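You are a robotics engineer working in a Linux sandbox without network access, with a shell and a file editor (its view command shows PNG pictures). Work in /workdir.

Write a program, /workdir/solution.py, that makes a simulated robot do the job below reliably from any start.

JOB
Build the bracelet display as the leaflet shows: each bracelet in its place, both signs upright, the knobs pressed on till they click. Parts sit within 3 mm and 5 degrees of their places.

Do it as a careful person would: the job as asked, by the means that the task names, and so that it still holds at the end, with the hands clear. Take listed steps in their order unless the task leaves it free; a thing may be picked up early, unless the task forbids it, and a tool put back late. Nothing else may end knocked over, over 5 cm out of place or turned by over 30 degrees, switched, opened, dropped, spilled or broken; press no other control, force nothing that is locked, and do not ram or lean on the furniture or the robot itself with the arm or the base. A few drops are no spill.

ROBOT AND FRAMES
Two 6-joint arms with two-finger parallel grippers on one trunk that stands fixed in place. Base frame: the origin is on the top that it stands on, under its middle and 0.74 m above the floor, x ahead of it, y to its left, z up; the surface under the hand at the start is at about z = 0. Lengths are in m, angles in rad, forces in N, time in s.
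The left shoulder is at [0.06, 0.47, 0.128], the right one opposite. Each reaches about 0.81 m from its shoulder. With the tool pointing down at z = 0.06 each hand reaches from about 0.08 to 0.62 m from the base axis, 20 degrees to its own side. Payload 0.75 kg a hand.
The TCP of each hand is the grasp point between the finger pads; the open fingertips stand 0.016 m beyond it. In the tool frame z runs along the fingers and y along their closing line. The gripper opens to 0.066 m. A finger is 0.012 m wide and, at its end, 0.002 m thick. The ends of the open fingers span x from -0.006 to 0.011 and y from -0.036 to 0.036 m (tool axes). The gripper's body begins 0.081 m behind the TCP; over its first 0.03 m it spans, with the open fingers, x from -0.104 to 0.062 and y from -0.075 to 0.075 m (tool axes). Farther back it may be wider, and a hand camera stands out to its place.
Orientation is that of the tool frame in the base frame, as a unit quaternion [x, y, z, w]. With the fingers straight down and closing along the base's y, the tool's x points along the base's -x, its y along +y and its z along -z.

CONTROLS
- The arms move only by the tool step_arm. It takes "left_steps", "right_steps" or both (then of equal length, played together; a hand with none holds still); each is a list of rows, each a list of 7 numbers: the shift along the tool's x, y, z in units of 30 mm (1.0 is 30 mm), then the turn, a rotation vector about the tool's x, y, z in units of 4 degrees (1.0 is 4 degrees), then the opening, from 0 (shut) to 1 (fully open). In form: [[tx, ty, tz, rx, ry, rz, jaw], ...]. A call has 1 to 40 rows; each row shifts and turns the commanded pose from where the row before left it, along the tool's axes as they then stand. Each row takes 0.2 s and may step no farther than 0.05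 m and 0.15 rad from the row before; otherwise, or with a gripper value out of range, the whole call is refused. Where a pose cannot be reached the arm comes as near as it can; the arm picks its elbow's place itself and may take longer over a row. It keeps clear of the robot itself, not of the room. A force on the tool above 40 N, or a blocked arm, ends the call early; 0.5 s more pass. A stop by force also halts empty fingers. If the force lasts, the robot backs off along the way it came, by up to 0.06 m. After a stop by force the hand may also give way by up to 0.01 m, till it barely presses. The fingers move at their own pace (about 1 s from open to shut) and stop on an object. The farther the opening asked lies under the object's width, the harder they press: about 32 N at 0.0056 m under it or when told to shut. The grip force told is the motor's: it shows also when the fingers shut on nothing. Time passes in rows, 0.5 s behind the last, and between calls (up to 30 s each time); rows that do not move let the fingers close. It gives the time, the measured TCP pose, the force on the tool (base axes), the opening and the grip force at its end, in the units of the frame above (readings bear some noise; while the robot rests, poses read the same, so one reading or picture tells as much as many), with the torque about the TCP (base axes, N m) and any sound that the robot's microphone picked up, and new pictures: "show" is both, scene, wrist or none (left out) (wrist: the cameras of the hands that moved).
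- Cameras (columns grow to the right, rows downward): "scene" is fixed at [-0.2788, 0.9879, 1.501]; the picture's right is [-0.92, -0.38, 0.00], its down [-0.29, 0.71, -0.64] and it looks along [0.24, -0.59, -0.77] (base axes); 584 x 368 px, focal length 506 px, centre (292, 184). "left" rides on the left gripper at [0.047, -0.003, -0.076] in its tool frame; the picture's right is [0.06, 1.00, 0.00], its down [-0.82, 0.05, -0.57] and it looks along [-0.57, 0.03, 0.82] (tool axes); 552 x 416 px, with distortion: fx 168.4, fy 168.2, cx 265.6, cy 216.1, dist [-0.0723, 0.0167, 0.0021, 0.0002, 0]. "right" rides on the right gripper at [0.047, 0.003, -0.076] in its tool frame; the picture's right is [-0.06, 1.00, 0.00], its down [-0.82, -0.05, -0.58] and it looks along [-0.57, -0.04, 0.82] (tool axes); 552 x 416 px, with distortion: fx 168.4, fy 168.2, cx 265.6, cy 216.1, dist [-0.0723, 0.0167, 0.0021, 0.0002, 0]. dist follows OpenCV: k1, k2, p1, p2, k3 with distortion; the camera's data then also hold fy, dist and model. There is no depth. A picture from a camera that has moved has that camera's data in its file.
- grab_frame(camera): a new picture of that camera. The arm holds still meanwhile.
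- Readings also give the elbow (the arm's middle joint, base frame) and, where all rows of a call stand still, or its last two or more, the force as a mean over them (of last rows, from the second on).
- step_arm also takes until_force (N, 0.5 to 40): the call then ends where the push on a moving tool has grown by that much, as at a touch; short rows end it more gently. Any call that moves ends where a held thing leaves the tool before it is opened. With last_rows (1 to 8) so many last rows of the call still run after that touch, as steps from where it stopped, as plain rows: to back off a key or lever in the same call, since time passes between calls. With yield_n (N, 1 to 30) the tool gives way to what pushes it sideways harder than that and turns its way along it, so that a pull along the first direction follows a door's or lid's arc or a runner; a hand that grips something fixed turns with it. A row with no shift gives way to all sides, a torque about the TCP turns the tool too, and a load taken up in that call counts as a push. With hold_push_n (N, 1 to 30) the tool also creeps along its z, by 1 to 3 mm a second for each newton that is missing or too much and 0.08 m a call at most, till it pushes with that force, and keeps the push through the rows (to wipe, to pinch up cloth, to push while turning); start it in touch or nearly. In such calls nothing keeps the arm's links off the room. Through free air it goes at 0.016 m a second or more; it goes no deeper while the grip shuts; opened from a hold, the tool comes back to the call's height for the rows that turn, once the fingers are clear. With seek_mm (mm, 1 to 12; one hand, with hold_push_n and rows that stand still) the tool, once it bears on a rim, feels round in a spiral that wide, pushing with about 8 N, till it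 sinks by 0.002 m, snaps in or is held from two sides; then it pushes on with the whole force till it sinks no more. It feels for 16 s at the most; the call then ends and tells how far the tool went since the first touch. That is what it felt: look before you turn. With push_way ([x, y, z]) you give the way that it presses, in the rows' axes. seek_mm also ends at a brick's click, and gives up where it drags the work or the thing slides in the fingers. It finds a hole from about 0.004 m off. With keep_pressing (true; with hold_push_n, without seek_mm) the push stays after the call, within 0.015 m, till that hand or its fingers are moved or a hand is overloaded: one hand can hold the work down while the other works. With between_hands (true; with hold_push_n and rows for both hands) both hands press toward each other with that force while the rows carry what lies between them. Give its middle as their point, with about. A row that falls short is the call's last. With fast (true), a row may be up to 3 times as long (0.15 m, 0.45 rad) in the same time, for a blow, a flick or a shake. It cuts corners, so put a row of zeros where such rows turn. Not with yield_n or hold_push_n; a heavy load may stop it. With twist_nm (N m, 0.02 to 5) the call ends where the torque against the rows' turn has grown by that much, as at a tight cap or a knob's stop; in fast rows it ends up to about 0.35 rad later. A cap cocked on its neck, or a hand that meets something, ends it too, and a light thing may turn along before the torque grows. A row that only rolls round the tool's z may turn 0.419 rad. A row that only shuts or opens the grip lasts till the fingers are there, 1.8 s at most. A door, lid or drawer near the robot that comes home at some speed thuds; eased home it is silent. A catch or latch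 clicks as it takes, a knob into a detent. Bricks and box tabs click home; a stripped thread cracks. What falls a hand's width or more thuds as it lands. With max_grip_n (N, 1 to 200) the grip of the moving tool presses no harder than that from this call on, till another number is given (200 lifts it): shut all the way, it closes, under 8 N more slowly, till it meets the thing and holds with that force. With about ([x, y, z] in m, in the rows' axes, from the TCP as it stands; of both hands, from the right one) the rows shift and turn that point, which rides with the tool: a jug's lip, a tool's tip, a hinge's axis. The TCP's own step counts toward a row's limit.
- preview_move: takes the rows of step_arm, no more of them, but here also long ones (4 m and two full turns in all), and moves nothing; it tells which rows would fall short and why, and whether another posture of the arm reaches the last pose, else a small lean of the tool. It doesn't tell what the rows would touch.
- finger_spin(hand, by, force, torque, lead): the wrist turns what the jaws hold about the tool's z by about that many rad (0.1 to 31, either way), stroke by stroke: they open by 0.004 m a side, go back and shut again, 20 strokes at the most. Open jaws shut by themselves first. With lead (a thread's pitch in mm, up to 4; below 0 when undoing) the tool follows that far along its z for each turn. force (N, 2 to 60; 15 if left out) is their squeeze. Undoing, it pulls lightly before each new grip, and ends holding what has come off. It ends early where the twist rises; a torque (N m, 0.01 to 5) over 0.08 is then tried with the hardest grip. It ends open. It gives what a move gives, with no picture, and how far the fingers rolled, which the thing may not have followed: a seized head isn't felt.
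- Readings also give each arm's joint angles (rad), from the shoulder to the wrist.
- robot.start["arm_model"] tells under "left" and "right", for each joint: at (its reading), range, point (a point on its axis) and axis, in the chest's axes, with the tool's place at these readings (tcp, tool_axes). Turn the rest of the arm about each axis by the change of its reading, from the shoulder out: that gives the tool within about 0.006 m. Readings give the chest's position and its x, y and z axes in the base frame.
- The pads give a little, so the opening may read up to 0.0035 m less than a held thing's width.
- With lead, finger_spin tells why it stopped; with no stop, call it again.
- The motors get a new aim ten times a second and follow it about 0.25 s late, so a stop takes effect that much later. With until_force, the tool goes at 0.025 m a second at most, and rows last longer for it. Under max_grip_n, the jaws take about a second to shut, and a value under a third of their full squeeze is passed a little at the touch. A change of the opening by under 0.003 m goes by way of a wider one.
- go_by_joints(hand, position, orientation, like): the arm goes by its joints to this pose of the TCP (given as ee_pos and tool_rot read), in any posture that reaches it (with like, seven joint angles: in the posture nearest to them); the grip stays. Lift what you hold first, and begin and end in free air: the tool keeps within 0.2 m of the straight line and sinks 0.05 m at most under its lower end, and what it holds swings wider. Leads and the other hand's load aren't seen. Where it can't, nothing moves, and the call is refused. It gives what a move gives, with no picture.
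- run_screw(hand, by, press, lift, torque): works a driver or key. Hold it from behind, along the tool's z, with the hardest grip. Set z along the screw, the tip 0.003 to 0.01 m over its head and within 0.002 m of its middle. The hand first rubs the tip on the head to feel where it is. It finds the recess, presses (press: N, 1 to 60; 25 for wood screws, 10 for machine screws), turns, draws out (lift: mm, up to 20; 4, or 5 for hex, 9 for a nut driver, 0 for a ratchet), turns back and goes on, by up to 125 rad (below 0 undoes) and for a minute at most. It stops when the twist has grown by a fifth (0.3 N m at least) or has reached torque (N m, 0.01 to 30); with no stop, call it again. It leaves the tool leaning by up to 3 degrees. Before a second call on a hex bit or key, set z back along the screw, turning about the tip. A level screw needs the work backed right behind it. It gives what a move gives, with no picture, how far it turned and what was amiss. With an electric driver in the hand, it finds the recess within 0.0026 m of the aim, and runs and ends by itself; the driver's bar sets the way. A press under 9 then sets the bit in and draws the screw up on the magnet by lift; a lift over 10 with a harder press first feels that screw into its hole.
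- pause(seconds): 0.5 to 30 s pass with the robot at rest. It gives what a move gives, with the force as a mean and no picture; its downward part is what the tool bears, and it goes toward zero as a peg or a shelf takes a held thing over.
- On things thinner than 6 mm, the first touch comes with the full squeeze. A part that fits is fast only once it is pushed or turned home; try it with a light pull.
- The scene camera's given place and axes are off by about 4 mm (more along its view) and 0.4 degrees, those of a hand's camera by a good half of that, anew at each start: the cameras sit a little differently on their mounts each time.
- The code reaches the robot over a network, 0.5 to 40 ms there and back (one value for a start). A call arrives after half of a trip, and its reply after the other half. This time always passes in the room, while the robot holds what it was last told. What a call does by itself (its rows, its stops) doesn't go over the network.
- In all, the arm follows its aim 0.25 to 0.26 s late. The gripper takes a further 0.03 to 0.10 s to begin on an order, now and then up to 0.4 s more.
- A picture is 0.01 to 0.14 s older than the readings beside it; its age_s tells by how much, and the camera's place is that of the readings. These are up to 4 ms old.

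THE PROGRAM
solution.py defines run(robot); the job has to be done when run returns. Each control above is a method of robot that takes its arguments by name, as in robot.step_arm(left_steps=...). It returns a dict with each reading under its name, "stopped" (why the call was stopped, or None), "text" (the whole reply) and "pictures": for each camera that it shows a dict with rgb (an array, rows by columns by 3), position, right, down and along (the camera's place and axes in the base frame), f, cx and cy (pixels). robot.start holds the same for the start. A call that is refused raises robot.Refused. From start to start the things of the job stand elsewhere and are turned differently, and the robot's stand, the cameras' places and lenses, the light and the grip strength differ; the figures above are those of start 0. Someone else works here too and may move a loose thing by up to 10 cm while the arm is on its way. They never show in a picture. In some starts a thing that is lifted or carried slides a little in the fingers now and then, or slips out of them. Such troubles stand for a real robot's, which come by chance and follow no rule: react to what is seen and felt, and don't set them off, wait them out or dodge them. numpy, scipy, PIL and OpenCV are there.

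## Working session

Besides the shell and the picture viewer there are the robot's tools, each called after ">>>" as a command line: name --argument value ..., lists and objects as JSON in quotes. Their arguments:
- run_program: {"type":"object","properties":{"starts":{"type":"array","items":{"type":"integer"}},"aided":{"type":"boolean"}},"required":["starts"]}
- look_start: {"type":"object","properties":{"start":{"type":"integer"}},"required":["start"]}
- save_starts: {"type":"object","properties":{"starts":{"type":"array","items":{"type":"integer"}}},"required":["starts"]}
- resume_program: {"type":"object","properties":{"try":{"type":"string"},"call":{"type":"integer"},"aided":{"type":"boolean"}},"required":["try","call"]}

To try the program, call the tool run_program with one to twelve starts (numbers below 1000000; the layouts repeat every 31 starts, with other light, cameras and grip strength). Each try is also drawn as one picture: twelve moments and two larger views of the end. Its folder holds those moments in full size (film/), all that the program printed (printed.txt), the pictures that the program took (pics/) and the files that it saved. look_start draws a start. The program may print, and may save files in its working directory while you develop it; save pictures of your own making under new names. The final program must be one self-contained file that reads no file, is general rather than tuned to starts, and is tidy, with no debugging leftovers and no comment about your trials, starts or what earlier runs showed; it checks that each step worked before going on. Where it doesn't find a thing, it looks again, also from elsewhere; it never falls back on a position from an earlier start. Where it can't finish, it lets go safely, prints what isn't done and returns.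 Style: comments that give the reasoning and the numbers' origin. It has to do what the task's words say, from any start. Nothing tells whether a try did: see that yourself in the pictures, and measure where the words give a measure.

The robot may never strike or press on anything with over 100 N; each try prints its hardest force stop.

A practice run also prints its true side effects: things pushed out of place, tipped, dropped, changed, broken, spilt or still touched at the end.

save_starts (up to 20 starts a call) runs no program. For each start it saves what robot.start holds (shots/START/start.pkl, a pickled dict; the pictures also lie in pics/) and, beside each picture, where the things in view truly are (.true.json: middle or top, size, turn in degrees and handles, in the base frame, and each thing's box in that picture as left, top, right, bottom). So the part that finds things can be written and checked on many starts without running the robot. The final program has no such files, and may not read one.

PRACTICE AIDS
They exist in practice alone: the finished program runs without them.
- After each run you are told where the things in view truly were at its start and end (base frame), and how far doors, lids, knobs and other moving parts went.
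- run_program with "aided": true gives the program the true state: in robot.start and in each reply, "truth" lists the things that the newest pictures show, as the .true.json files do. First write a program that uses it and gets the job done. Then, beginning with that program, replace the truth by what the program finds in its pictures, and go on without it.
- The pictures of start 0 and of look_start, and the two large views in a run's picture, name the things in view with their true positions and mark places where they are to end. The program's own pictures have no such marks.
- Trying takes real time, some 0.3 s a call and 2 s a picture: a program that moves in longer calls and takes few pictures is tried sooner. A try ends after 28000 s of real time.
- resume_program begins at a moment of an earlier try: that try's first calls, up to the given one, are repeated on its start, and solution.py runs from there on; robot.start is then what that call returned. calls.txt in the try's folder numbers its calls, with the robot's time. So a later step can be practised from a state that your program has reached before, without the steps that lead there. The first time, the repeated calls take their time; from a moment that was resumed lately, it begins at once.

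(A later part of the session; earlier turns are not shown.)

```bash
cd /workdir && cat src/25_parts.py
```

```text
# ------------------------------------------------------------------ the parts (mm; measured in pictures)

WALNUT = Paint([(-1.7, -0.55), (0.07, 0.45), (-0.08, 0.4)])
BEECH = Paint([(-0.9, -0.1), (0.12, 0.35), (0.25, 0.6)])
BRASS = Paint([(-1.3, -0.2), (0.12, 0.3), (0.65, 1.5)], fringe=1.0)      # at its rim it mirrors what is behind it
BLACK = Paint([(-3, -1.0), (-0.15, 0.1), (-0.3, 0.1)])
CREAM = Paint([(-0.8, 0.4), (0.0, 0.15), (0.02, 0.25)])
TABLE = Paint([(-0.5, 0.5), (-0.06, 0.06), (-0.12, 0.1)])
CORDS = {"purple": Paint([(-1.8, -0.5), (0.12, 0.4), (-0.8, -0.33)]), "teal": Paint([(-1.8, -0.6), (-1.1, -0.35), (-0.7, -0.2)]),
         "pink": Paint([(-1.3, -0.2), (0.45, 0.9), (-0.12, 0.06)]), "yellow": Paint([(-1.5, -0.4), (0.05, 0.2), (0.6, 1.5)]),
         "grey": Paint([(-1.2, -0.6), (-0.09, 0), (-0.2, -0.03)], rough=True),
         "white": Paint([(-0.4, 0.1), (-0.06, 0.02), (-0.1, 0.02)], rough=True)}


def rectangle(length, width, band=0, middle=0):
    """A stencil's area: a rectangle, or a band round it."""
    def area(x, y):
        beyond = np.maximum(np.abs(x - middle) - length / 2, np.abs(y) - width / 2)
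        return (beyond > 0) & (beyond < band) if band else beyond < 0
    return area


def annuli(*bounds):
    return lambda x, y: np.any([(np.hypot(x, y) >= inner) & (np.hypot(x, y) < outer) for inner, outer in bounds], axis=0)


class Solid:
    """A block or a round post to keep clear of, as it stands in its thing's axes."""

    def __init__(self, low, high, length=0, width=0, radius=0, x=0, y=0, lean=0):
        self.pose = turn(1, lean) @ shift(x * MM, y * MM, (low + high) / 2 * MM)
        self.half, self.radius = np.array([length, width, high - low]) / 2 * MM, radius * MM
        ends = (low - high) / 2, (high - low) / 2
        self.hull = apply(self.pose, lathe([(radius, z) for z in ends], 12) if radius else
                          box((-length / 2, length / 2), (-width / 2, width / 2), ends))

    def distance(self, pose, points):
        beyond = np.abs(apply(inverse(pose @ self.pose), points)) - self.half
        x, y, z = beyond[..., 0], beyond[..., 1], beyond[..., 2]
        side = np.hypot(np.maximum(x, 0), np.maximum(y, 0)) + np.minimum(np.maximum(x, y), 0) - self.radius
        return np.hypot(np.maximum(side, 0), np.maximum(z, 0)) + np.minimum(np.maximum(side, z), 0)

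    def balls(self):
        """Balls (x, y, z, radius) that fill it, well enough."""
        half = self.half + [self.radius, self.radius, 0]
        radius = max(half.min(), 6 * MM)
        axes = [np.linspace(-reach, reach, int(np.ceil(1.3 * reach / radius)) + 1) for reach in np.maximum(half - radius, 0)]
        centres = apply(self.pose, np.array(list(itertools.product(*axes))))
        return np.c_[centres, np.full(len(centres), radius)]


# Spreads for Fit: a thing that is where it should be; one that lies flat somewhere near; one that may lie anyhow.
SNUG = [1.5 * MM, 1.5 * MM, 0.5 * MM, 0.003, 0.003, 0.02]
LEVEL = [10 * MM, 10 * MM, 0.7 * MM, 0.004, 0.004, 0.15]
LOOSE = [10 * MM] * 3 + [0.15] * 3


def plainest(fits):
    """Of fits with more and more freedom, a freer one counts only if it explains clearly more of the outline."""
    for rank, fit in enumerate(fits):
        fit.support -= 0.07 * rank
    return max(fits, key=lambda fit: fit.support)


class Thing:
    """Something on the table. Its origin is the middle of its underside; its pose is None while it is not known."""

    yaws = [0.0]
    spreads = [LEVEL]

    def __init__(self, name):
        self.name, self.pose, self.mounted = name, None, False
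        self.last_seen = None      # where to begin looking for it

    def hull(self):
        return [solid.hull for solid in self.solids]

    def patterns(self):
        """What to search for: stencils, and the yaws at which they are tried."""
        return [(self.stencils, self.yaws)]

    def guesses(self, pose):
        """The ways it may lie where the stencils have found it."""
        return [pose]

    def measure(self, views, pose, others, reach, spreads=None):
        """The pose within the reach (m) that fits the pictures best, and its support."""
        distance = min(np.linalg.norm(view.pose[:3, 3] - pose[:3, 3]) for view in views)
        reach = min(16, reach * views[0].focal[0] / distance)
        axes = flat(*pose[:2, 3], heading(pose), pose[2, 3])
        fit = plainest([Fit(self, pose, views, spread, reach, axes, others) for spread in spreads or self.spreads])
        return fit.pose, fit.support * min(1, fit.shown / 15)

    def recognise(self, views, place, others):
        """Of the ways in which it may lie at this place, the one that fits the pictures best: its pose and support."""
        return max((self.measure(views, guess, others, 12 * MM) for guess in self.guesses(place)), key=lambda fit: fit[1])

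    def lose(self):
        if self.pose is not None:
            self.pose, self.last_seen = None, self.pose[:3, 3] * [1, 1, 0]


class Base(Thing):
    """x points to its back; the price slot is at its front."""

    PEGS = [shift(14 * MM, side * 62 * MM, 22 * MM) for side in (1, -1)]      # left and right, as seen from the front
    paint = WALNUT
    faces = [([rounded_box((-60, 60), (-115, 115), (1, 21.2), 3.2)], WALNUT)] + [
        ([apply(peg, lathe([(6, -1), (6, 20), (3.9, 22)], 16))], BEECH) for peg in PEGS]
    stencils, yaws = [(15, rectangle(112, 222), rectangle(130, 240, 20))], np.arange(0, 180, 6) * DEG
    solids = [Solid(0, 22, 120, 230), Solid(0, 31, 14, 59, x=-44.5)] + [Solid(0, 44, radius=6, x=14, y=y) for y in (62, -62)]

    def guesses(self, pose):
        return [pose, pose @ turn(2, np.pi)]


class Leaflet(Thing):
    """The tent card, which leans back. Its origin lies under its dark print of the display from above."""

    LEAN = 26 * DEG
    paint = WALNUT
    faces = [([apply(turn(1, LEAN), box((0, 0.1), (-65.5, 65.5), (13, 81)))], WALNUT)]
    stencils = [(z, rectangle(6, 125, middle=0.49 * z), lambda x, y, z=z: (np.abs(x - 0.49 * z) < 4) & (np.abs(np.abs(y) - 80) < 10))
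                for z in (18, 30, 67)] + [(z, lambda x, y: x > np.inf, rectangle(6, 125, middle=0.49 * z)) for z in (3, 82)]
    yaws = np.arange(-30, 31, 6) * DEG
    solids = [Solid(0, 297, 60, 420, x=30, y=103, lean=LEAN), Solid(0, 150, 100, 420, x=143, y=103)]


class Holder(Thing):
    """The stand in which the two signs come, 30 mm to either side of its middle."""

    SLOTS = {"header sign": shift(0, 30 * MM, 10 * MM), "price sign": shift(0, -30 * MM, 10 * MM)}
    paint = Paint([(-1.3, -0.4), (0.08, 0.3), (0.05, 0.4)])
    faces = [([box((-42, 42), (-45, 45), (0, 7))], paint), ([box((-35, 35), (28.5, 31.5), (10, 60))], BLACK)]
    stencils, yaws = [(7, rectangle(78, 84), rectangle(92, 98, 15))], np.arange(0, 180, 10) * DEG
    solids = [Solid(0, 19, 84, 90)]

    def guesses(self, pose):
        return [pose @ turn(2, k * np.pi / 2) for k in range(4)]


YAWS = np.arange(24) * 15 * DEG


class Grip:
    """A way to hold a part (mm and degrees), at each of the YAWS and leans: the height of the fingertips, the width between
    them, and how far they open.

    within: how far the hand's yaw may be from the given one, or its opposite. lean: the best, and the scale.
    aside: off the part's middle, along the closing line. beyond: past its middle, the way the fingers point.
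    back: the open fingers go down and up this far behind.
    """

    def __init__(self, height, width, opening, yaw=0, within=90, lean=(0, 35), leans=range(-36, 49, 12), aside=0, beyond=0, back=0):
        self.height, self.width, self.opening, self.back = height * MM, width * MM, opening * MM, back * MM
        self.leans, self.pinch = np.array(leans), width < 5      # what is that thin swivels between the pads
        tips = flat(0, 0, YAWS[:, None], self.height) @ shift(np.sign(leans) * beyond * MM, aside * MM)
        self.grasps, self.approaches = (tips @ shift(-behind) @ turn(1, np.pi - self.leans * DEG) @ shift(*-TIP)
                                        for behind in (0, self.back))
        askew = np.abs(wrap(2 * (YAWS[:, None] - yaw * DEG))) / 2 / DEG
        self.dislike = np.where(askew < within + 1, ((self.leans - lean[0]) / lean[1]) ** 2, np.inf)


# On the table the hand can lean from -39 degrees (its housing) to 51 (its camera): just a quarter turn. These are its leans to
# the axis of a fallen part: two for standing it up, two for laying it down if it is on its head, the rest for carrying it as it is.
TIPPING = [-39, 51, -129, 141, -65, 65, -90, 90, -165, 165]


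class Part(Thing):
    """A thing that is to be mounted. place: its pose in the base's axes. depth: how far it goes down into or over what takes it."""

    seated_spreads = [SNUG, LOOSE]
    turns = range(24)      # by which steps of 15 degrees it may be turned in its place
    share = 0.7            # of the task's allowance, which it may use up at first
    home = 6.5 * MM        # at this height over its seat it is past the last edge at which it may catch
    astray = 4 * MM        # how far beside its way in it may come to rest
    slots = None           # if it can't stand on the table: where on the base it may be set down on its way
    falls = []             # if it can be stood up again: its poses over the origin when it is on its side, and on its head

    def __init__(self, name, place, depth):
        super().__init__(name)
        self.place, self.depth = place, depth * MM
        self.taken_from, self.times_fitted = None, 0
        self.failed = []      # the grasps with which something went wrong

    def bounds(self):
        points = apply(self.pose, np.vstack(self.hull()))
        return points.min(0), points.max(0)

    def on_base(self):
        return self.bounds()[0][2] > 15 * MM

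    def fallen(self):
        return tilt(self.pose) > 60 * DEG

    def rise(self, grip):
        """How far the hand rises from the grasp: till the fingertips are 25 mm over the part, and till it is off its seat."""
        over = self.bounds()[1][2] + 25 * MM - apply(self.pose, grip.height * UP)[2]
        return max(over, self.on_base() * (self.depth + 20 * MM))

    def in_place(self, base):
        """Whether it is within the task's 3 mm and 5 degrees. After its first two fittings, the room that is left for
        the measure's error is given up bit by bit."""
        share = np.interp(self.times_fitted, [2, 5], [self.share, 1])
        off, ways = inverse(base @ self.place) @ self.pose, len(self.turns)
        askew = wrap(heading(off) * ways) / ways if ways < len(YAWS) else 0
        return np.linalg.norm(off[:3, 3]) < share * 3 * MM and np.hypot(tilt(off), askew) < share * 5 * DEG

    def measure_held(self, view, held, others, lifted):
        """Its pose in the tool's axes. One picture hardly tells its distance; but before it is lifted its height is known, and
        afterwards it can only slide down or up between the pads, and swivel."""
        x, _, z = view.tool[2, :3]
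        plumb = view.tool @ shift(*TIP) @ turn(1, np.arctan2(x, z))
        spread = [0.4 * MM, 0.3 * MM, 3 * MM, 0.01, 0.08, 0.01] if lifted else [1.5 * MM, 0.5 * MM, 0.5 * MM, 0.01, 0.02, 0.02]
        fit = Fit(self, view.tool @ held, [view], spread, 14 if lifted else 8, plumb)
        return inverse(view.tool) @ fit.pose if fit.support > 0.4 else held


class Roll(Part):
    grips = [Grip(50, 36, 58, lean=(24, 24))]      # leaning, the camera sees past it to the peg
    paint = BEECH
    faces = [([lathe([(18, 0), (18, 69), (12.3, 76)]), lathe([(4.9, 76), (4.9, 86.3)], 16),
               lathe([(3.4, 86), (3.4, 95), (1.5, 97)], 16)], BEECH)]
    stencils = [(z, annuli((0, 15)), annuli((24, 36))) for z in (10, 35, 60)]
    solids = [Solid(0, 75, radius=18), Solid(0, 97, radius=5)]
    falls = [shift(-38 * MM, 0, 18 * MM) @ turn(1, np.pi / 2)]
    tipping = [Grip(40, 36, opening, leans=TIPPING, beyond=4) for opening in (60, 44)]
    # In slices as high as a bracelet, since only those above a bracelet can hide it.
    HULL = [lathe([(18, z), (18, z + 18)]) for z in (0, 18, 36)] + [lathe([(18, 54), (18, 69), (12.3, 76)])] + faces[0][0][1:]

    def __init__(self, peg):
        super().__init__("display roll", peg, 22)

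    def hull(self):
        return self.HULL

    def patterns(self):
        on_side = [(18, rectangle(66, 30), rectangle(115, 50, 12))], YAWS[:12]
        return super().patterns() + [on_side] * (self.taken_from is not None)

    def guesses(self, pose):
        return [pose] + [pose @ turn(2, yaw) @ self.falls[0] for yaw in (0, np.pi) if self.taken_from is not None]


class Bracelet(Part):
    """x points to its knot."""

    # From outside, where the open fingers barely pass, and not on the knot; or, to get it out of a corner, by its cord.
    # There the inner finger's back would come down on the cord if it leant by more than 24 degrees.
    grips = [Grip(4, 62, 66, within=45, back=22),
             *(Grip(6, 8, 26, within=60, leans=range(-24, 25, 12), aside=aside) for aside in (27, -27))]
    grips[0].dislike[::2] += 2      # to the pads it has twelve corners, one at the knot; held by two of them it may turn
    turns = [0]
    stencils = [(9, annuli((24, 30)), annuli((0, 14), (40, 48)))]
    solids = [Solid(0, 18, radius=32), Solid(3, 15, radius=6, x=33)]
    HULL = hoop([(22, 0), (22, 18), (33, 18), (33, 0)], 12) + [solids[1].hull]

    def __init__(self, colour, peg, layer, knot):
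        low = 18 * layer
        super().__init__(colour + " bracelet", peg @ flat(0, 0, (180 + knot) * DEG, low * MM), 97 - low)
        self.paint, self.braid = CORDS[colour], None
        self.share = (0.45, 0.55, 0.7)[layer]      # the lower ones may yet be dragged by a millimetre when the next is set right
        self.faces = [(RING, self.paint)]

    def hull(self):
        return self.HULL

    def measure(self, views, pose, others, reach, spreads=None):
        found, clearness = fit_ring(views, pose, self.paint, others, reach)
        # On the display its knot is half hidden among others: a small turn is the measure's error, a large one a mistake.
        if pose[2, 3] > 15 * MM and not 7 * DEG < abs(heading(inverse(pose) @ found)) < 25 * DEG:
            found[:3, :3] = pose[:3, :3]
        if spreads in (self.spreads, self.seated_spreads):      # these looks are from above
            found = fit_waves(views, found, others)
        circle = apply(found, lathe([(27, 9), (27, 15)], 60))
        shade = 0 if spreads is None else 1      # in a search it has to be told from the others; later the hand's shadow is on it
        matches = np.concatenate([view.read(self.paint.map(view, shade), pixels[view.shows(pixels, view.covered(others), circle[:, 2])])
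                                  for view in views for pixels in [view.project(circle)]] + [[0]])
        # Only its better lit half tells its colour. Shadows on the bare table are up to 0.55 clear, bracelets 0.85 or more.
        return found, np.mean(matches[matches >= np.median(matches)]) * np.clip((clearness - 0.5) / 0.35, 0, 1)

    def measure_held(self, view, held, others, lifted):
        """From so near its outline is too ragged to go by; its pattern tells how it has slid."""
        if lifted:
            slid, likeness = self.braid.follow(view, others)
            held = slid if likeness > 0.4 else held
        self.braid = Braid(view, held, others)
        return held


class Bar(Part):
    """x runs along it. It is held by the rails on its top, so that the fingers stay clear of whatever it lies on. They open
    less than it is wide, and go right down to its top: the rails are only 11 mm high, and it may slide by 8."""

    PLACE, SLOT = (flat(14 * MM, 0, np.pi / 2, z * MM) for z in (100, 110))
    grips, turns = [Grip(8.5, 13, 23, within=0, lean=(0, 17))], [0, 12]
    paint = WALNUT
    faces = [([box((-82.5, 82.5), y, (0, 7.7)) for y in ((-14.1, -6), (6, 14.1))] + [box((-39, 39), (-6.7, 6.7), (7, 18.7))]
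              + [box(x, (-7, 7), (0, 7.7)) for x in ((-82.5, -68), (-56, 56), (68, 82.5))]
              + [piece + [x * MM, 0, 0] for x in (-62, 62) for piece in hoop([(5.5, 0), (5.5, 7.7), (9, 7.7), (9, 0)], 10)], WALNUT)]
    stencils, yaws = [(12, rectangle(156, 22), rectangle(175, 40, 12))], np.arange(0, 180, 4) * DEG
    solids = [Solid(0, 8, 165, 28.4), Solid(0, 19, 78, 13.4)]
    spreads = [LOOSE]
    astray = 2.2 * MM      # it catches on the pins' steps, and there it has only so much play

    def __init__(self):
        super().__init__("top bar", self.PLACE, 19)

    def guesses(self, pose):
        """It may lie flat, or lean on its rest along its length or across."""
        return [pose @ shift(z=7 * MM) @ turn(0, roll * DEG) @ turn(1, pitch * DEG)
                for roll, pitch in ((0, 0), (0, 10), (0, -10), (30, 0), (-30, 0))]


class Underside(Thing):
    """The flat side of a knob, with its hole. It may be anything from dark to glaring."""

    paint = Paint([(-2, 0.6), (0, 0.3), (0.3, 1.6)])
    faces = [([lathe([(11, 0), (11, 0.1)])], paint), ([lathe([(3.6, 0), (3.6, 0.1)], 16)], Paint([(-3, -1), (0, 0.4), (0.2, 1.6)]))]


class Knob(Part):
    grips = [Grip(4, 22, 40, lean=(-24, 24))]      # at this lean the camera is straight above it
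    paint, home = BRASS, 4 * MM
    faces = [([lathe([(11, 0), (11, 14), (9, 18), (6.3, 21)])], BRASS)]
    stencils = [(10, annuli((0, 9)), annuli((17, 26)))]
    solids = [Solid(0, 21, radius=11)]
    falls = [shift(-10 * MM, 0, 11 * MM) @ turn(1, np.pi / 2), shift(z=21 * MM) @ turn(1, np.pi)]
    tipping = [Grip(7, 22, opening, leans=TIPPING, beyond=3) for opening in (44, 30)]

    def __init__(self, peg):
        super().__init__("brass knob", peg @ shift(z=88 * MM), 9)

    def hull(self):
        return self.faces[0][0]

    def guesses(self, pose):
        fallen = [turn(2, yaw) @ self.falls[0] for yaw in YAWS[::2]] + self.falls[1:]
        return [pose] + [pose @ way for way in fallen if self.taken_from is not None]

    def measure(self, views, pose, others, reach, spreads=None):
        """On its head, its dome mirrors the table and fades from sight. But then its hole shows, darker than the face by 0.85
        or more; a dome's middle is never darker by 0.3. It may lean by 22 degrees, on a facet of its dome."""
        if tilt(pose) < 120 * DEG:
            return super().measure(views, pose, others, reach, spreads)
        pose, _ = Underside(self.name).measure(views, pose, others, reach, [LEVEL, LOOSE] if len(views) > 1 else spreads)
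        circles = apply(pose, lathe([(7, 0), (1.8, 0)], 12)).reshape(2, 12, 3)
        face, hole = np.mean([view.colour(sample(view.rgb, view.project(circles)))[..., 0] for view in views], (0, 2))
        return pose, min(face - hole, 1)

    def in_place(self, base):
        """Only its click tells that it is on."""
        return self.mounted

    def measure_held(self, view, held, others, lifted):
        """Its rim fades into what is behind it, but the middle of its yellow is sure. A later slide doesn't show from above."""
        around, pose = grid([-16 * MM] * 2, [16.1 * MM] * 2, 0.5 * MM), view.tool @ held
        for _ in range(0 if lifted or self.fallen() else 3):
            yellow = view.colour(sample(view.rgb, view.project(apply(pose, 10 * MM * UP) + around)))[..., 2]
            pose = shift(*np.average(around, (0, 1), np.clip(yellow - 0.35, 1e-6, 0.3))) @ pose
        return inverse(view.tool) @ pose


class Sign(Part):
    """It stands upright, with x along its width. Both of its sides are printed. It is held by its edges, if the fingers
    open that far, or by its faces."""

    turns = [0, 12]
    home = 5.5 * MM      # a slot's rails are 9 mm high, the stops at its ends 6 mm
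    spreads = [[3 * MM, 3 * MM, 0.7 * MM, 0.005, 0.005, 0.05], LOOSE]
    seated_spreads = [[2 * MM, 0.7 * MM, 0.7 * MM, 0.01, 0.003, 0.01]]

    def __init__(self, name, place, length, height, paint, slots):
        super().__init__(name, place, 9)
        self.paint, self.slots, self.slots_in_turn = paint, slots, itertools.cycle([*slots, place, None])
        self.grips = [Grip(height - 20, length, length + 12, 90, 0)] * (length < 53) + [Grip(height - 18, 3, 18, within=0)]
        self.faces = [([box((-length / 2, length / 2), (-1.5, 1.5), (0, height))], paint)]
        self.solids, self.size = [Solid(0, height, length, 3)], np.array([length, height]) * MM
        self.middle = shift(z=(height / 2 + 3) * MM)      # of what a slot's rails leave in sight
        self.lettering = None                             # as it is seen in the holder

    def face(self, pose, margin=0):
        """Rows of points, half a millimetre apart, on its printed part and a margin round that."""
        half = self.size / 2 - 7 * MM + margin
        return apply(pose, grid(-half, half, 0.5 * MM)[..., [0, 2, 1]])

    def read(self, view, middle, margin=0):
        """The fine light and dark of its face, in the order of reading; and whether that is along x (1) or against it (-1)."""
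        way = int(np.sign(apply(inverse(middle), view.pose[:3, 3])[1]))
        bright = view.colour(sample(view.rgb, view.project(self.face(middle, margin))))[:, ::way, 0]
        return cv2.GaussianBlur(bright, (0, 0), 2) - cv2.GaussianBlur(bright, (0, 0), 6), way

    def find_lettering(self, view, level):
        """Where its lettering shows near this pose: the correlation, the slant, and how far it is off along x."""
        margin, found = np.array([12, 7]) * MM, []
        for slant in np.arange(-10, 11) * DEG:
            face, way = self.read(view, level @ self.middle @ turn(1, slant), margin)
            _, likeness, _, (column, _) = cv2.minMaxLoc(cv2.matchTemplate(face, self.lettering, cv2.TM_CCOEFF_NORMED))
            found.append((likeness, slant, way * (column * 0.5 * MM - margin[0])))
        return max(found)

    def measure(self, views, pose, others, reach, spreads=None):
        """Once it has been handled, it may have a corner on a slot's stop, which slants it by 5 degrees or more; and it may lean on
        a rail by 4 to 7. An empty slot has edges too, but there the lettering correlates by under 0.45, on the sign by over 0.7."""
        if len(views) == 1 or self.taken_from is None:
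            pose, support = super().measure(views, pose, others, reach, spreads)
            if len(views) > 1:      # the first of two is of its face
                self.lettering, _ = self.read(views[0], pose @ self.middle)
            return pose, support
        half = self.size[0] / 2
        level = flat(*pose[:2, 3], heading(pose), pose[2, 3] - abs(pose[2, 0]) * half)
        likeness, slant, off = self.find_lettering(views[0], level)
        slant *= abs(slant) > 2.5 * DEG
        pose = level @ shift(off, 0, abs(slant) * half) @ self.middle @ turn(1, slant) @ inverse(self.middle)
        fits = [Thing.measure(self, views, pose @ turn(0, lean * DEG), others, reach, spreads) + (lean,) for lean in (0, 6, -6)]
        pose, support, _ = max(fits, key=lambda fit: fit[1] - 0.007 * abs(fit[2]))
        return pose, min(likeness, support + 0.1)      # against the table, half of its outline may fade away

    def in_place(self, base):
        """Level in its slot, it is between the stops, which leave it 1 mm of play. If it leans, its top is over 3 mm aside."""
        off = inverse(base @ self.place) @ self.pose
        return abs(off[2, 0]) < 3 * DEG and abs(apply(off, self.size[1] * UP)[1]) < 2.7 * MM

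    def measure_held(self, view, held, others, lifted):
        """Seen edge-on, a false edge would pass for a slide or a turn. A real slide is felt in the slot."""
        return held if lifted else super().measure_held(view, held, others, lifted)


def parts_in_order():
    """The leaflet's steps 2 to 8. Its knots point to the front, turned by so many degrees to the right."""
    left, right = Base.PEGS
    return [Roll(left), Roll(right),
            Bracelet("purple", left, 0, 25), Bracelet("teal", right, 0, -25),
            Bracelet("pink", left, 1, 0), Bracelet("yellow", right, 1, 0),
            Bracelet("white", left, 2, -25), Bracelet("grey", right, 2, 25),
            Bar(), Knob(left), Knob(right),
            Sign("price sign", flat(-44.5 * MM, 0, np.pi / 2, 22 * MM), 50, 40, CREAM, [Bar.SLOT]),
            Sign("header sign", Bar.SLOT, 70, 50, BLACK, [])]
```

```bash
cd /workdir && cat src/50_world.py src/60_eyes.py
```

```text
# ------------------------------------------------------------------ keeping clear

class World:
    """The things that have been found, the clutter that is left over, and ways for the arms between them."""

    MARGIN = 25 * MM      # a hand under way strays from its path by up to half of this
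    TRUNK = [Solid(0, 50, radius=55), Solid(0, 100, radius=35), Solid(0, 900, radius=25, x=-5)]
    FOOT = [Solid(0, 30, radius=105), Solid(0, 160, radius=50)]      # of an arm

    def __init__(self, arms):
        self.arms, self.things, self.clutter = arms, [], None

    def known(self, *but):
        return [thing for thing in self.things if thing.pose is not None and thing not in but]

    def carve(self, views):
        """Clutter is the space up to 6 cm high which no picture shows to be bare table or a known thing."""
        table = grid(*WORK_AREA, 0.01).reshape(-1, 3)
        points = np.vstack([table + z * UP for z in np.arange(0.005, 0.06, 0.01)])
        free, seen = np.zeros((2, len(points)), bool)
        for view in views:
            pixels = view.project(points)
            shown = view.shows(pixels)
            strange = cv2.erode(np.uint8(TABLE.map(view) < 0.3) & (view.covered(self.known()) == 0), np.ones((3, 3), np.uint8))
            free |= shown & (view.read(strange, pixels) == 0)
            seen |= shown
        standing = np.logical_and.accumulate((seen & ~free).reshape(-1, len(table))).ravel()
        self.clutter = cKDTree(np.vstack([points[standing], [0, 0, -1]]))

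    def gaps(self, arm, joints, opening, load=None, but=(), at_work=False):
        """For each posture, the distance that the arm keeps from each obstacle; the last is the table.

        At work the fingers move slowly and are meant to come close, so their distances count up to fourfold.
        """
        hand, forearm, upper = arm.balls(joints, opening, load)
        both = np.concatenate([hand, forearm], -2)
        low, high = both[..., :2].reshape(-1, 2).min(0), both[..., :2].reshape(-1, 2).max(0)

        weights = np.ones(both.shape[-2])
        if at_work:
            weights[:2 * len(FINGER_BALLS)] = np.tile(np.interp(FINGER_BALLS[:, 2] / MM, [-60, -20, 12], [1.5, 2, 4]), 2)

        def to_solids(solids, pose, balls=both):
            distances = np.min([solid.distance(pose, balls[..., :3]) for solid in solids], 0) - balls[..., 3]
            return (distances * weights[:balls.shape[-2]]).min(-1)

        def to_balls(others, balls):
            a, b = balls[..., None, :], others[..., None, :, :]
            return (np.linalg.norm(a[..., :3] - b[..., :3], axis=-1) - a[..., 3] - b[..., 3]).min((-1, -2))

        def doubtful(gap):
            """What is only surmised is avoided, but bars the way only from 4 cm deep on."""
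            return 5 * MM + np.where(gap > 0, gap, gap / 8)

        # The robot keeps these balls off a point of the arm's foot: there preview_move begins to refuse.
        guard = np.array([(0, side * (opening / MM / 2 + 4), -38, 151) for side in (-1, 1)] + [(-11, 0, -108, 182)]) * MM
        gaps = [to_balls(np.array([[*arm.shoulder[:2], 35 * MM, 0]]), moved(arm.tool(joints), guard)),
                to_balls(upper[..., 1:, :], hand), to_solids(self.TRUNK, np.eye(4)),
                to_solids(self.FOOT, shift(*arm.shoulder[:2]), hand)]
        if not at_work:      # before an arm sets to work, the other one makes way
            other, = (a for a in self.arms if a is not arm)
            gaps.append(to_balls(np.vstack(other.balls(other.joints, other.opening))[::3], both[..., ::2, :]) - 0.04)
        for thing in self.known(*but):
            if isinstance(thing, Leaflet):      # other cards may stand in a row with it
                wall = -apply(inverse(thing.pose @ turn(1, Leaflet.LEAN)), both[..., :3])[..., 0] - both[..., 3]
                wall = np.maximum(wall.clip(-0.01 if at_work else 3 * MM), both[..., 2] - 0.3)      # it never bars the way
                gaps += [to_solids(thing.solids, thing.pose), doubtful(wall.min(-1))]
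            elif np.linalg.norm(thing.pose[:2, 3] - thing.pose[:2, 3].clip(low, high)) < 0.2:
                gaps.append(to_solids(thing.solids, thing.pose))
        if self.clutter is not None:
            distances = self.clutter.query(hand[..., :3], distance_upper_bound=0.08)[0].clip(0, 1) - hand[..., 3] - 5 * MM
            gaps.append(doubtful(np.maximum(distances, distances * weights[:hand.shape[-2]]).min(-1)))
        return np.stack(gaps + [(hand[..., 2] - hand[..., 3]).min(-1)], -1)

    def cost(self, arm, poses, opening, but=()):
        """How ill each tool pose suits the arm: 0 with room all round, infinite out of reach or in a collision."""
        joints, room = arm.solve(poses)
        room, cost = np.where(poses[..., 2, 2] < 0, room, -1), np.full(room.shape, np.inf)      # the fingers never point up
        if (room > 0).any():
            gaps = self.gaps(arm, joints[room > 0], opening, None, but, True)
            crowding = sum(weight * (np.maximum(1 - gaps[:, :-1] / near, 0) ** 2).sum(-1)
                           for weight, near in ((4, self.MARGIN), (10, 8 * MM)))
            cost[room > 0] = np.where(gaps.min(-1) > 0, crowding + np.maximum(1 - room[room > 0] / 0.3, 0) ** 2, np.inf)
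        return cost

    def hides(self, points, eyes):
        """For each eye, whether a thing stands between it and one of the points."""
        rays = np.linspace(points[:, None], eyes, 40)[4:]      # their first 2 cm or so lie in the thing that is looked at
        return np.any([solid.distance(thing.pose, rays) < 2 * MM for thing in self.known() for solid in thing.solids], (0, 1, 2))

    def route(self, arm, goal):
        """Joint angles to pass through: straight if that is clear, else with both ends raised, and drawn in if need be."""
        load = None if arm.part is None else moved(arm.held, np.vstack([solid.balls() for solid in arm.part.solids]))
        best, best_lack = None, np.inf
        ways = [(0, 0)] + [(height, inwards) for inwards in (0, 0.06, 0.12) for height in (0.04, 0.08, 0.13, 0.19)]
        for height, inwards in ways:
            corners = [arm.joints] + [arm.raised(end, height, inwards) for end in (arm.joints, goal) if height] + [goal]
            path = np.vstack([np.linspace(a, b, int(np.abs(b - a) @ [25, 25, 20, 10, 10, 6]) + 2)      # a posture every 2 cm or so
                              for a, b in zip(corners, corners[1:])])
            gaps = self.gaps(arm, path, arm.opening, load, [arm.part])
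            # Near its ends the way may be as narrow as they are.
            tips = arm.tool(path)[:, :3, 3]
            wanted = np.minimum(*(gaps[end] + 0.3 * np.linalg.norm(tips - tips[end], axis=1)[:, None] for end in (0, -1)))
            lacks = (np.minimum(wanted, self.MARGIN) - gaps).max(0).clip(0)
            lack = np.linalg.norm(lacks)
            if lack < best_lack - 1 * MM and lacks.max() < 18 * MM:
                best, best_lack = corners[1:], lack
            if lack < 3 * MM:
                break
        if best is None:
            raise Interrupted("no clear way")
        return best

    def free_spots(self, thing, pose=np.eye(4), count=10):
        """Places on the table with room for the thing in this pose, above all those between the arms."""
        spots = grid((0.1, -0.36), (0.5, 0.22), 0.02).reshape(-1, 3) + 8 * MM * UP
        fixed = [(solid, shift(*arm.shoulder[:2])) for arm in self.arms for solid in self.FOOT] + [(self.TRUNK[0], np.eye(4))]
        solids = fixed + [(solid, other.pose) for other in self.known(thing) for solid in other.solids]
        room = np.min([solid.distance(pose, spots) for solid, pose in solids] + [self.clutter.query(spots)[0]], 0)
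        room -= np.linalg.norm(apply(pose, np.vstack(thing.hull()))[:, :2], axis=1).max()
        merit = np.where(room > 10 * MM, np.minimum(room, 0.05) - 0.15 * np.abs(spots[:, 1]), -np.inf)
        for _ in range(count):
            if merit.max() > -np.inf:
                spot = spots[merit.argmax()]
                merit[np.linalg.norm(spots - spot, axis=1) < 0.07] = -np.inf
                yield spot[:2]


# ------------------------------------------------------------------ choosing arm and grasp

class Move:
    """One carry: the arm takes the part with this grip, at this yaw and lean, to the goal. That is a pose on the table or,
    if the part is to be fitted into something, one in the base's axes."""

    def __init__(self, cost, hand, index, goal, fitted, final):
        self.cost, (self.arm, self.grip), self.index, self.goal, self.fitted, self.final = cost, hand, index, goal, fitted, final
        self.grasp, self.approach = self.grip.grasps[index], self.grip.approaches[index]


def plan(world, part, base):
    """The next move towards the part's place. Its first grip is the best; the others are for awkward cases."""
    if part.fallen():
        return tipping_move(world, part)
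    move = cheapest_move(world, part, base, part.grips[:1])
    if move.cost > 6 and len(part.grips) > 1:
        move = cheapest_move(world, part, base, part.grips)
    return move


def grasp_costs(world, part, hand, pose, rise=None, among=...):
    """For each of the grip's grasps, or those among them, how ill it suits the arm with the part at this pose, and above that."""
    (arm, grip), up = hand, rise or part.rise(hand[1])
    stops = [(1, 0, grip.grasps), (0.3, up / 2, grip.approaches), (0.15, up, grip.approaches), (0.15, up, grip.grasps)]
    return sum(weight * world.cost(arm, shift(z=z) @ pose @ poses[among], grip.opening, [part]) for weight, z, poses in stops)


def taking_costs(world, part, hand):
    costs = grasp_costs(world, part, hand, part.pose)
    for tried, index in part.failed:
        costs[index] += 1.5 * (tried == hand)
    return costs


def tipping_move(world, part):
    """A part that has fallen over is stood up on the table, a quarter turn at a time. If no hand can come at it low enough
    for that, it is first carried to where one can. The fingers open less only if it has rolled up against something."""
    hands = list(itertools.product(world.arms, part.tipping))
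    spots = list(world.free_spots(part, part.falls[0], 6)) or [part.pose[:2, 3]]
    standing = np.array([flat(*spot, yaw) for spot in spots for yaw in YAWS[::2]])[:, None]
    goals, rest, moves = np.vstack([standing] + [standing @ fall for fall in part.falls]), [np.zeros(len(standing))], []
    for k, fall in enumerate(part.falls):      # what the next quarter turn would cost from there, and 6 for each one to come
        among = [12, 0], [2 * k, 2 * k + 1]
        rest.append(np.min([grasp_costs(world, part, hand, standing @ fall, among=among).min(1) for hand in hands], 0) + 6 * (k + 1))
    for hand in hands:
        takes = taking_costs(world, part, hand) + 8 * part.tipping.index(hand[1])
        among = takes.argmin(0), np.arange(len(TIPPING))      # the best yaw for each lean
        total = takes[among] + grasp_costs(world, part, hand, goals, among=among) + np.concatenate(rest)[:, None]
        goal, lean = np.unravel_index(total.argmin(), total.shape)
        moves.append(Move(total.min(), hand, (among[0][lean], lean), goals[goal, 0], False, False))
    return min(moves, key=lambda move: move.cost)


def cheapest_move(world, part, base, grips):
    """If no arm can well take the part to its place in one carry, it is first set down where the rest is easy."""
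    hands = list(itertools.product(world.arms, grips))

    def costs(pose, rise=None):
        return {hand: grasp_costs(world, part, hand, pose, rise) for hand in hands}

    def carry(hand, take, put, turn_steps):
        """The cheapest grasp where the part is turned by so many steps of YAWS: its cost and its index."""
        total = take + np.roll(put, -turn_steps, 0) + hand[1].dislike
        return total.min(), np.unravel_index(total.argmin(), total.shape)

    takes, puts = {hand: taking_costs(world, part, hand) for hand in hands}, costs(base @ part.place, part.depth + 20 * MM)
    moves = [Move(cost, hand, index, part.place @ turn(2, YAWS[k]), True, True)
             for hand in hands for k in part.turns for cost, index in [carry(hand, takes[hand], puts[hand], k)]]
    if min(move.cost for move in moves) > min(map(np.min, takes.values())) + min(map(np.min, puts.values())) + 3:
        fitted = part.slots is not None
        for stop in part.slots if fitted else [flat(*spot) for spot in world.free_spots(part)]:
            there = costs(base @ stop if fitted else stop)
            for k in part.turns if fitted else range(len(YAWS)):
                rest = min(carry(hand, np.roll(there[hand], -k, 0), puts[hand], j)[0] for hand in hands for j in part.turns)
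                moves += [Move(cost + rest + 2.5, hand, index, stop @ turn(2, YAWS[k]), fitted, False)
                          for hand in hands for cost, index in [carry(hand, takes[hand], there[hand], k)]]
    return min(moves, key=lambda move: move.cost)


# ------------------------------------------------------------------ finding the things

class Eyes:
    """Looks with the hand cameras, and keeps the world up to date."""

    SURVEY = [(0.34, 0), (0.16, -12), (0.47, 12)]    # x and lean of the hand: together they show the arm's half of the table
    ASIDE = [0, 0.07, -0.07]                         # each further survey is made from elsewhere
    # Bearing, lean and spin for calibrating: they differ in every joint, and are mirrored for the left arm. The last four are spares.
    POSTURES = [(0, 10, 70), (-30, 45, -140), (30, 45, -70), (70, 45, -70), (0, -10, 0), (30, 45, 140), (-70, 45, 70),
                (-30, 25, 0), (0, 45, 0), (45, 20, 0), (0, 25, -70)]

    def __init__(self, robot):
        self.robot = robot
        self.arms = [Arm(robot, "right"), Arm(robot, "left")]
        self.world, self.calibration = World(self.arms), Calibration(self.arms)
        self.base, self.leaflet, self.holder, self.parts = Base("base"), Leaflet("leaflet"), Holder("sign holder"), parts_in_order()
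        self.world.things = [self.base, self.leaflet, self.holder] + self.parts

    def travel(self, arm, pose):
        """Through free air to the pose."""
        joints, room = arm.solve(pose)
        if room < -0.05:
            raise Interrupted("a pose is out of reach")
        arm.parked = False
        arm.anchor()
        arm.follow(self.world.route(arm, joints), still=1)

    def clear_way(self, arm=None):
        """Every other arm goes aside, and is high enough there to be clear of all that stands on the table."""
        for other in self.arms:
            if other is not arm and not other.parked:
                self.travel(other, hand_pose([0.26, 0.45 * np.sign(other.shoulder[1]), 0.26]))
                other.parked = True

    def look_from(self, arm, pose):
        """A list with the picture from this pose; an empty one if the arm can't get there."""
        if pose is None:
            return []
        try:
            self.clear_way(arm)
            self.travel(arm, pose)
        except Interrupted:
            return []
        return [arm.look()]

    @staticmethod
    def bearing(arm, point):
        return np.arctan2(*(point - arm.shoulder)[1::-1])

    def vantage(self, arm, point, bearings, lean, spins, lowest=0.115, shown=None):
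        """The best pose near this one from which the camera looks at the point; angles in degrees, and the bearing counts from
        the shoulder's. The fingertips stay above the lowest height: that of the tallest loose part, wherever that may be.
        shown: points that nothing may hide."""
        off, bearing, spin, farther = (a.ravel() for a in np.meshgrid([0, 10, -10, 20, -20], bearings, spins, np.arange(0, 0.1, 0.03)))
        distance = 0.1 + farther + max(lowest - point[2], 0.04)
        # The camera sits 76 mm behind the TCP, and 47 mm aside.
        poses = (flat(*point[:2], bearing * DEG + self.bearing(arm, point), point[2]) @ turn(1, np.pi - (lean + off) * DEG)
                 @ turn(2, spin * DEG) @ shift(-40 * MM, 0, 76 * MM - distance))
        costs = (self.world.cost(arm, poses, arm.opening, [arm.part])
                 + np.abs(off) / 20 + np.abs(bearing - bearing[0]) / 100 + np.abs(spin - spin[0]) / 200 + 10 * farther)
        costs[apply(poses, TIP)[:, 2] < lowest] = np.inf
        if shown is not None:
            costs[self.world.hides(shown, apply(poses, arm.mount[:3, 3]))] = np.inf
        return poses[costs.argmin()] if costs.min() < 4 else None

    def survey(self, arm, aside):
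        """Pictures of the arm's half of the table, from 0.24 m up."""
        y = (-0.29 if arm.side == "right" else 0.16) + aside
        for x, lean in self.SURVEY:
            yield from self.look_from(arm, hand_pose([x, y, 0.24], 0, lean * DEG))

    def find(self, thing, views, low=WORK_AREA[0], high=WORK_AREA[1]):
        """Search the pictures for a thing on the table."""
        others = [other for other in self.world.known(thing) if not (thing is self.base and other.mounted or
                                                                     thing is self.holder and isinstance(other, Sign))]
        levels = [0] + [22 * MM] * (isinstance(thing, Part) and thing.taken_from is not None)      # it may have fallen on the base
        places = [place for level in levels if views for stencils, yaws in thing.patterns()
                  for place in search(views, thing.paint, stencils, yaws, low, high, others, level=level)
                  if not level or self.base.solids[0].distance(self.base.pose, place[1][:3, 3] - 10 * MM * UP) < 0]
        found = []
        for score, place in places:
            near = [view for view in views if view.shows(view.project(apply(place, lathe([(15, 10)], 6)))).any()]
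            near = sorted(near, key=lambda view: np.linalg.norm(view.pose[:3, 3] - place[:3, 3]))[:3]
            taken = any(solid.distance(other.pose, place[:3, 3] + 5 * MM * UP) < 0 for other in others for solid in other.solids)
            if near and not taken and score > max(0.3, 0.7 * max(score for score, _ in places)):
                pose, support = thing.recognise(near, place, others)
                found += [(support + 0.3 * score, pose)] * int(support > 0.5)
        if found:
            self.locate(thing, max(found, key=lambda item: item[0])[1])
        return bool(found)

    def locate(self, thing, pose):
        """Note the thing's pose, and that of the parts which stand on it."""
        for part in self.parts:
            if thing is self.base and part.mounted:
                part.pose = pose @ part.place
            elif thing is self.base and part.pose is not None and part.on_base():
                part.pose = pose @ inverse(thing.pose) @ part.pose
            elif thing is self.holder and isinstance(part, Sign) and not part.mounted:
                part.pose = pose @ Holder.SLOTS[part.name]
        thing.pose = pose

    def look_around(self, thing, arm, lowest=0.115):
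        """Look for the thing round the spot where it was last seen; it is moved by 10 cm at most, or has fallen there."""
        spot, views = thing.last_seen, []
        for bearing, lean in ((0, 10), (60, 25), (-60, 25)):
            new = self.look_from(arm, self.vantage(arm, spot, bearing, lean, [0, 45, -45], lowest))
            views += new
            if new and len(views) > 1 and self.find(thing, views, spot[:2] - 0.15, spot[:2] + 0.15):
                return True
        return False

    def look_for(self, thing):
        """Look for a thing that isn't where it was: round that spot with either arm, then all over the table."""
        if thing.last_seen is not None:
            for arm in sorted(self.arms, key=lambda arm: np.linalg.norm(arm.shoulder - thing.last_seen)):
                if self.look_around(thing, arm):
                    return True
        return any(self.find(thing, [view for arm in self.arms for view in self.survey(arm, aside)]) for aside in self.ASIDE[::-1])

    def calibrate(self, arm, view):
        """Use this picture of the base to calibrate the arm."""
        def best(guesses):
            return max((Fit(self.base, guess, [view], [0.03] * 3 + [0.1] * 3, 16) for guess in guesses), key=lambda fit: fit.support)

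        fit = None if self.base.pose is None else best([self.base.pose])
        if fit is None or fit.support < 0.7:
            fit = best([guess for _, place in search([view], WALNUT, Base.stencils, Base.yaws, *WORK_AREA, count=2)
                        for guess in self.base.guesses(place)])
        if fit.support < 0.7 or fit.shown < 80:
            return False
        # An arm that isn't calibrated yet sees the base up to 4 cm off; beyond that it has been moved.
        allowed = 0.02 if self.calibration.pictures(arm) else 0.045
        if self.base.pose is None or np.linalg.norm((fit.pose - self.base.pose)[:2, 3]) > allowed:
            self.calibration.places.append(np.r_[fit.pose[:2, 3], heading(fit.pose)])
        self.calibration.see_base(view, fit)
        self.base.pose = self.calibration.base()
        return True

    def begin(self):
        """Calibrate both arms, and find the things."""
        views = []
        for arm in self.arms:
            self.calibration.see_fingers(View(self.robot.start["pictures"][arm.side], arm))
        for arm in self.arms:
            for aside in self.ASIDE:
                for view in self.survey(arm, aside):
                    views.append(view)
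                    if not self.calibration.pictures(arm):
                        self.calibrate(arm, view)
                if self.base.pose is not None:
                    break
            else:
                raise Interrupted("the base is not to be found")
            if self.leaflet.pose is None:
                self.find(self.leaflet, [view.update() for view in views])
            for bearing, lean, spin in self.POSTURES:
                if self.calibration.pictures(arm) < 8:
                    pose = self.vantage(arm, self.base.pose[:3, 3] + 0.02 * UP, arm.sign[0] * bearing, lean, [arm.sign[0] * spin], 0.14)
                    for view in self.look_from(arm, pose):
                        self.calibrate(arm, view)
            if self.calibration.pictures(arm) < 3:
                raise Interrupted(f"the {arm.side} hand's camera doesn't get to see the base")
        views = [view.update() for view in views]
        for thing in sorted(self.world.things[1:], key=lambda thing: isinstance(thing, (Bracelet, Knob))):      # the large ones first
            if not isinstance(thing, Sign):
                self.find(thing, views)
        self.world.carve(views)
```

```bash
cd /workdir && cat runs/041_start166/printed.txt | head -60; cat dev/t86.py; ls runs/041_start166/pics | tail -50 | tr '\n' ' '
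```

```text
top bar: stopped in row 9 (right hand): the held thing left the tool; the commanded pose is now the measured one
top bar: no grasp is in reach and clear
top bar: no grasp is in reach and clear
top bar: it isn't where it was
top bar: no grasp is in reach and clear
top bar: no grasp is in reach and clear
top bar: no grasp is in reach and clear
top bar: no grasp is in reach and clear
top bar: no grasp is in reach and clear
top bar: no grasp is in reach and clear
top bar: it isn't in the fingers
top bar: no grasp is in reach and clear
top bar: no grasp is in reach and clear
top bar: it isn't where it was
top bar: no grasp is in reach and clear
top bar: no grasp is in reach and clear
top bar: it isn't where it was
Giving up: the top bar won't go into its place.
Not done: top bar, brass knob, brass knob, price sign, header sign
import sys,cv2,glob,numpy as np
run=sys.argv[1]; cols=int(sys.argv[2]); s=float(sys.argv[3]); ims=[]
for n in sys.argv[4:]:
    f=glob.glob('/workdir/runs/%s/pics/%03d_*.png'%(run,int(n)))[0]; im=cv2.resize(cv2.imread(f)[:330,90:470],None,fx=s,fy=s,interpolation=cv2.INTER_AREA if s<1 else cv2.INTER_CUBIC)
    cv2.putText(im,n,(3,16),0,.6,(0,0,255),2); ims.append(im)
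while len(ims)%cols: ims.append(ims[0]*0)
cv2.imwrite('/workdir/tmp/a.png',np.vstack([np.hstack(ims[i:i+cols]) for i in range(0,len(ims),cols)]))
570_right.json 570_right.png 572_right.json 572_right.png 582_right.json 582_right.png 591_right.json 591_right.png 593_right.json 593_right.png 595_right.json 595_right.png 597_right.json 597_right.png 599_right.json 599_right.png 602_right.json 602_right.png 606_right.json 606_right.png 608_right.json 608_right.png 613_right.json 613_right.png 615_right.json 615_right.png 619_right.json 619_right.png 621_right.json 621_right.png 623_right.json 623_right.png 625_right.json 625_right.png 627_right.json 627_right.png 630_right.json 630_right.png 634_right.json 634_right.png 636_right.json 636_right.png 641_right.json 641_right.png 643_right.json 643_right.png 647_right.json 647_right.png 649_right.json 649_right.png 
```

```bash
cd /workdir && ls runs/041_start166; ls runs/041_start166/pics | grep png | tr '\n' ' ' | cut -c 1-3000 | tail -c 1200; echo; sed -n '480,530p' runs/041_start166/calls.txt | cut -c1-150
```

```text
calls.txt
film
film.png
pics
printed.txt
solution.py
ight.png 317_right.png 319_right.png 321_right.png 334_right.png 341_right.png 343_right.png 348_right.png 353_right.png 363_right.png 365_right.png 368_right.png 378_right.png 392_right.png 394_right.png 398_right.png 403_right.png 421_right.png 423_right.png 425_right.png 434_right.png 452_right.png 454_right.png 458_right.png 460_right.png 465_right.png 467_right.png 475_right.png 480_right.png 482_right.png 488_right.png 490_right.png 493_right.png 495_right.png 497_right.png 499_right.png 503_right.png 505_right.png 509_right.png 511_right.png 518_right.png 520_right.png 524_right.png 526_right.png 528_right.png 530_right.png 534_right.png 536_right.png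 541_right.png 543_right.png 545_right.png 547_right.png 549_right.png 551_right.png 553_right.png 556_right.png 558_right.png 560_right.png 562_right.png 564_right.png 566_right.png 570_right.png 572_right.png 582_right.png 591_right.png 593_right.png 595_right.png 597_right.png 599_right.png 602_right.png 606_right.png 608_right.png 613_right.png 615_right.png 619_right.png 621_right.png 623_right.png 625_right.png 627_right.png 630_right.png 634_right.png 636_right.png 641_right.png 643_right.png 647_right.png 649_right.png 

480 525.7 s go_by_joints
481 528.0 s step_arm
482 528.0 s grab_frame
483 529.1 s step_arm
484 529.1 s grab_frame
485 532.8 s step_arm
486 532.8 s grab_frame
487 535.4 s step_arm
488 535.4 s grab_frame
489 537.9 s step_arm
490 538.6 s go_by_joints
491 545.2 s step_arm
492 545.2 s grab_frame
493 547.5 s step_arm
494 547.5 s grab_frame
495 548.6 s step_arm
496 549.3 s go_by_joints
497 552.3 s step_arm
498 552.3 s grab_frame
499 555.5 s step_arm
500 555.5 s grab_frame
501 561.7 s step_arm
502 561.8 s grab_frame
503 564.3 s step_arm
504 564.3 s grab_frame
505 569.7 s step_arm
506 569.8 s grab_frame
507 574.1 s step_arm
508 574.1 s grab_frame
509 576.4 s step_arm
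510 576.4 s grab_frame
511 580.1 s step_arm
512 580.1 s grab_frame
513 582.6 s step_arm
514 582.6 s grab_frame
515 587.0 s step_arm
516 587.0 s grab_frame
517 589.5 s step_arm
518 589.5 s grab_frame
519 593.6 s step_arm
520 593.6 s grab_frame
521 596.2 s step_arm
522 596.2 s grab_frame
523 598.4 s step_arm
524 599.1 s go_by_joints
525 605.8 s step_arm
526 605.8 s grab_frame
527 608.2 s step_arm
528 608.2 s grab_frame
529 609.7 s step_arm
530 610.4 s step_arm
```

```bash
cd /workdir && python3 dev/t86.py 041_start166 4 0.9 454 458 460 467 480 482 488 490 497 503 509 518 
```

```text
(no output)
```

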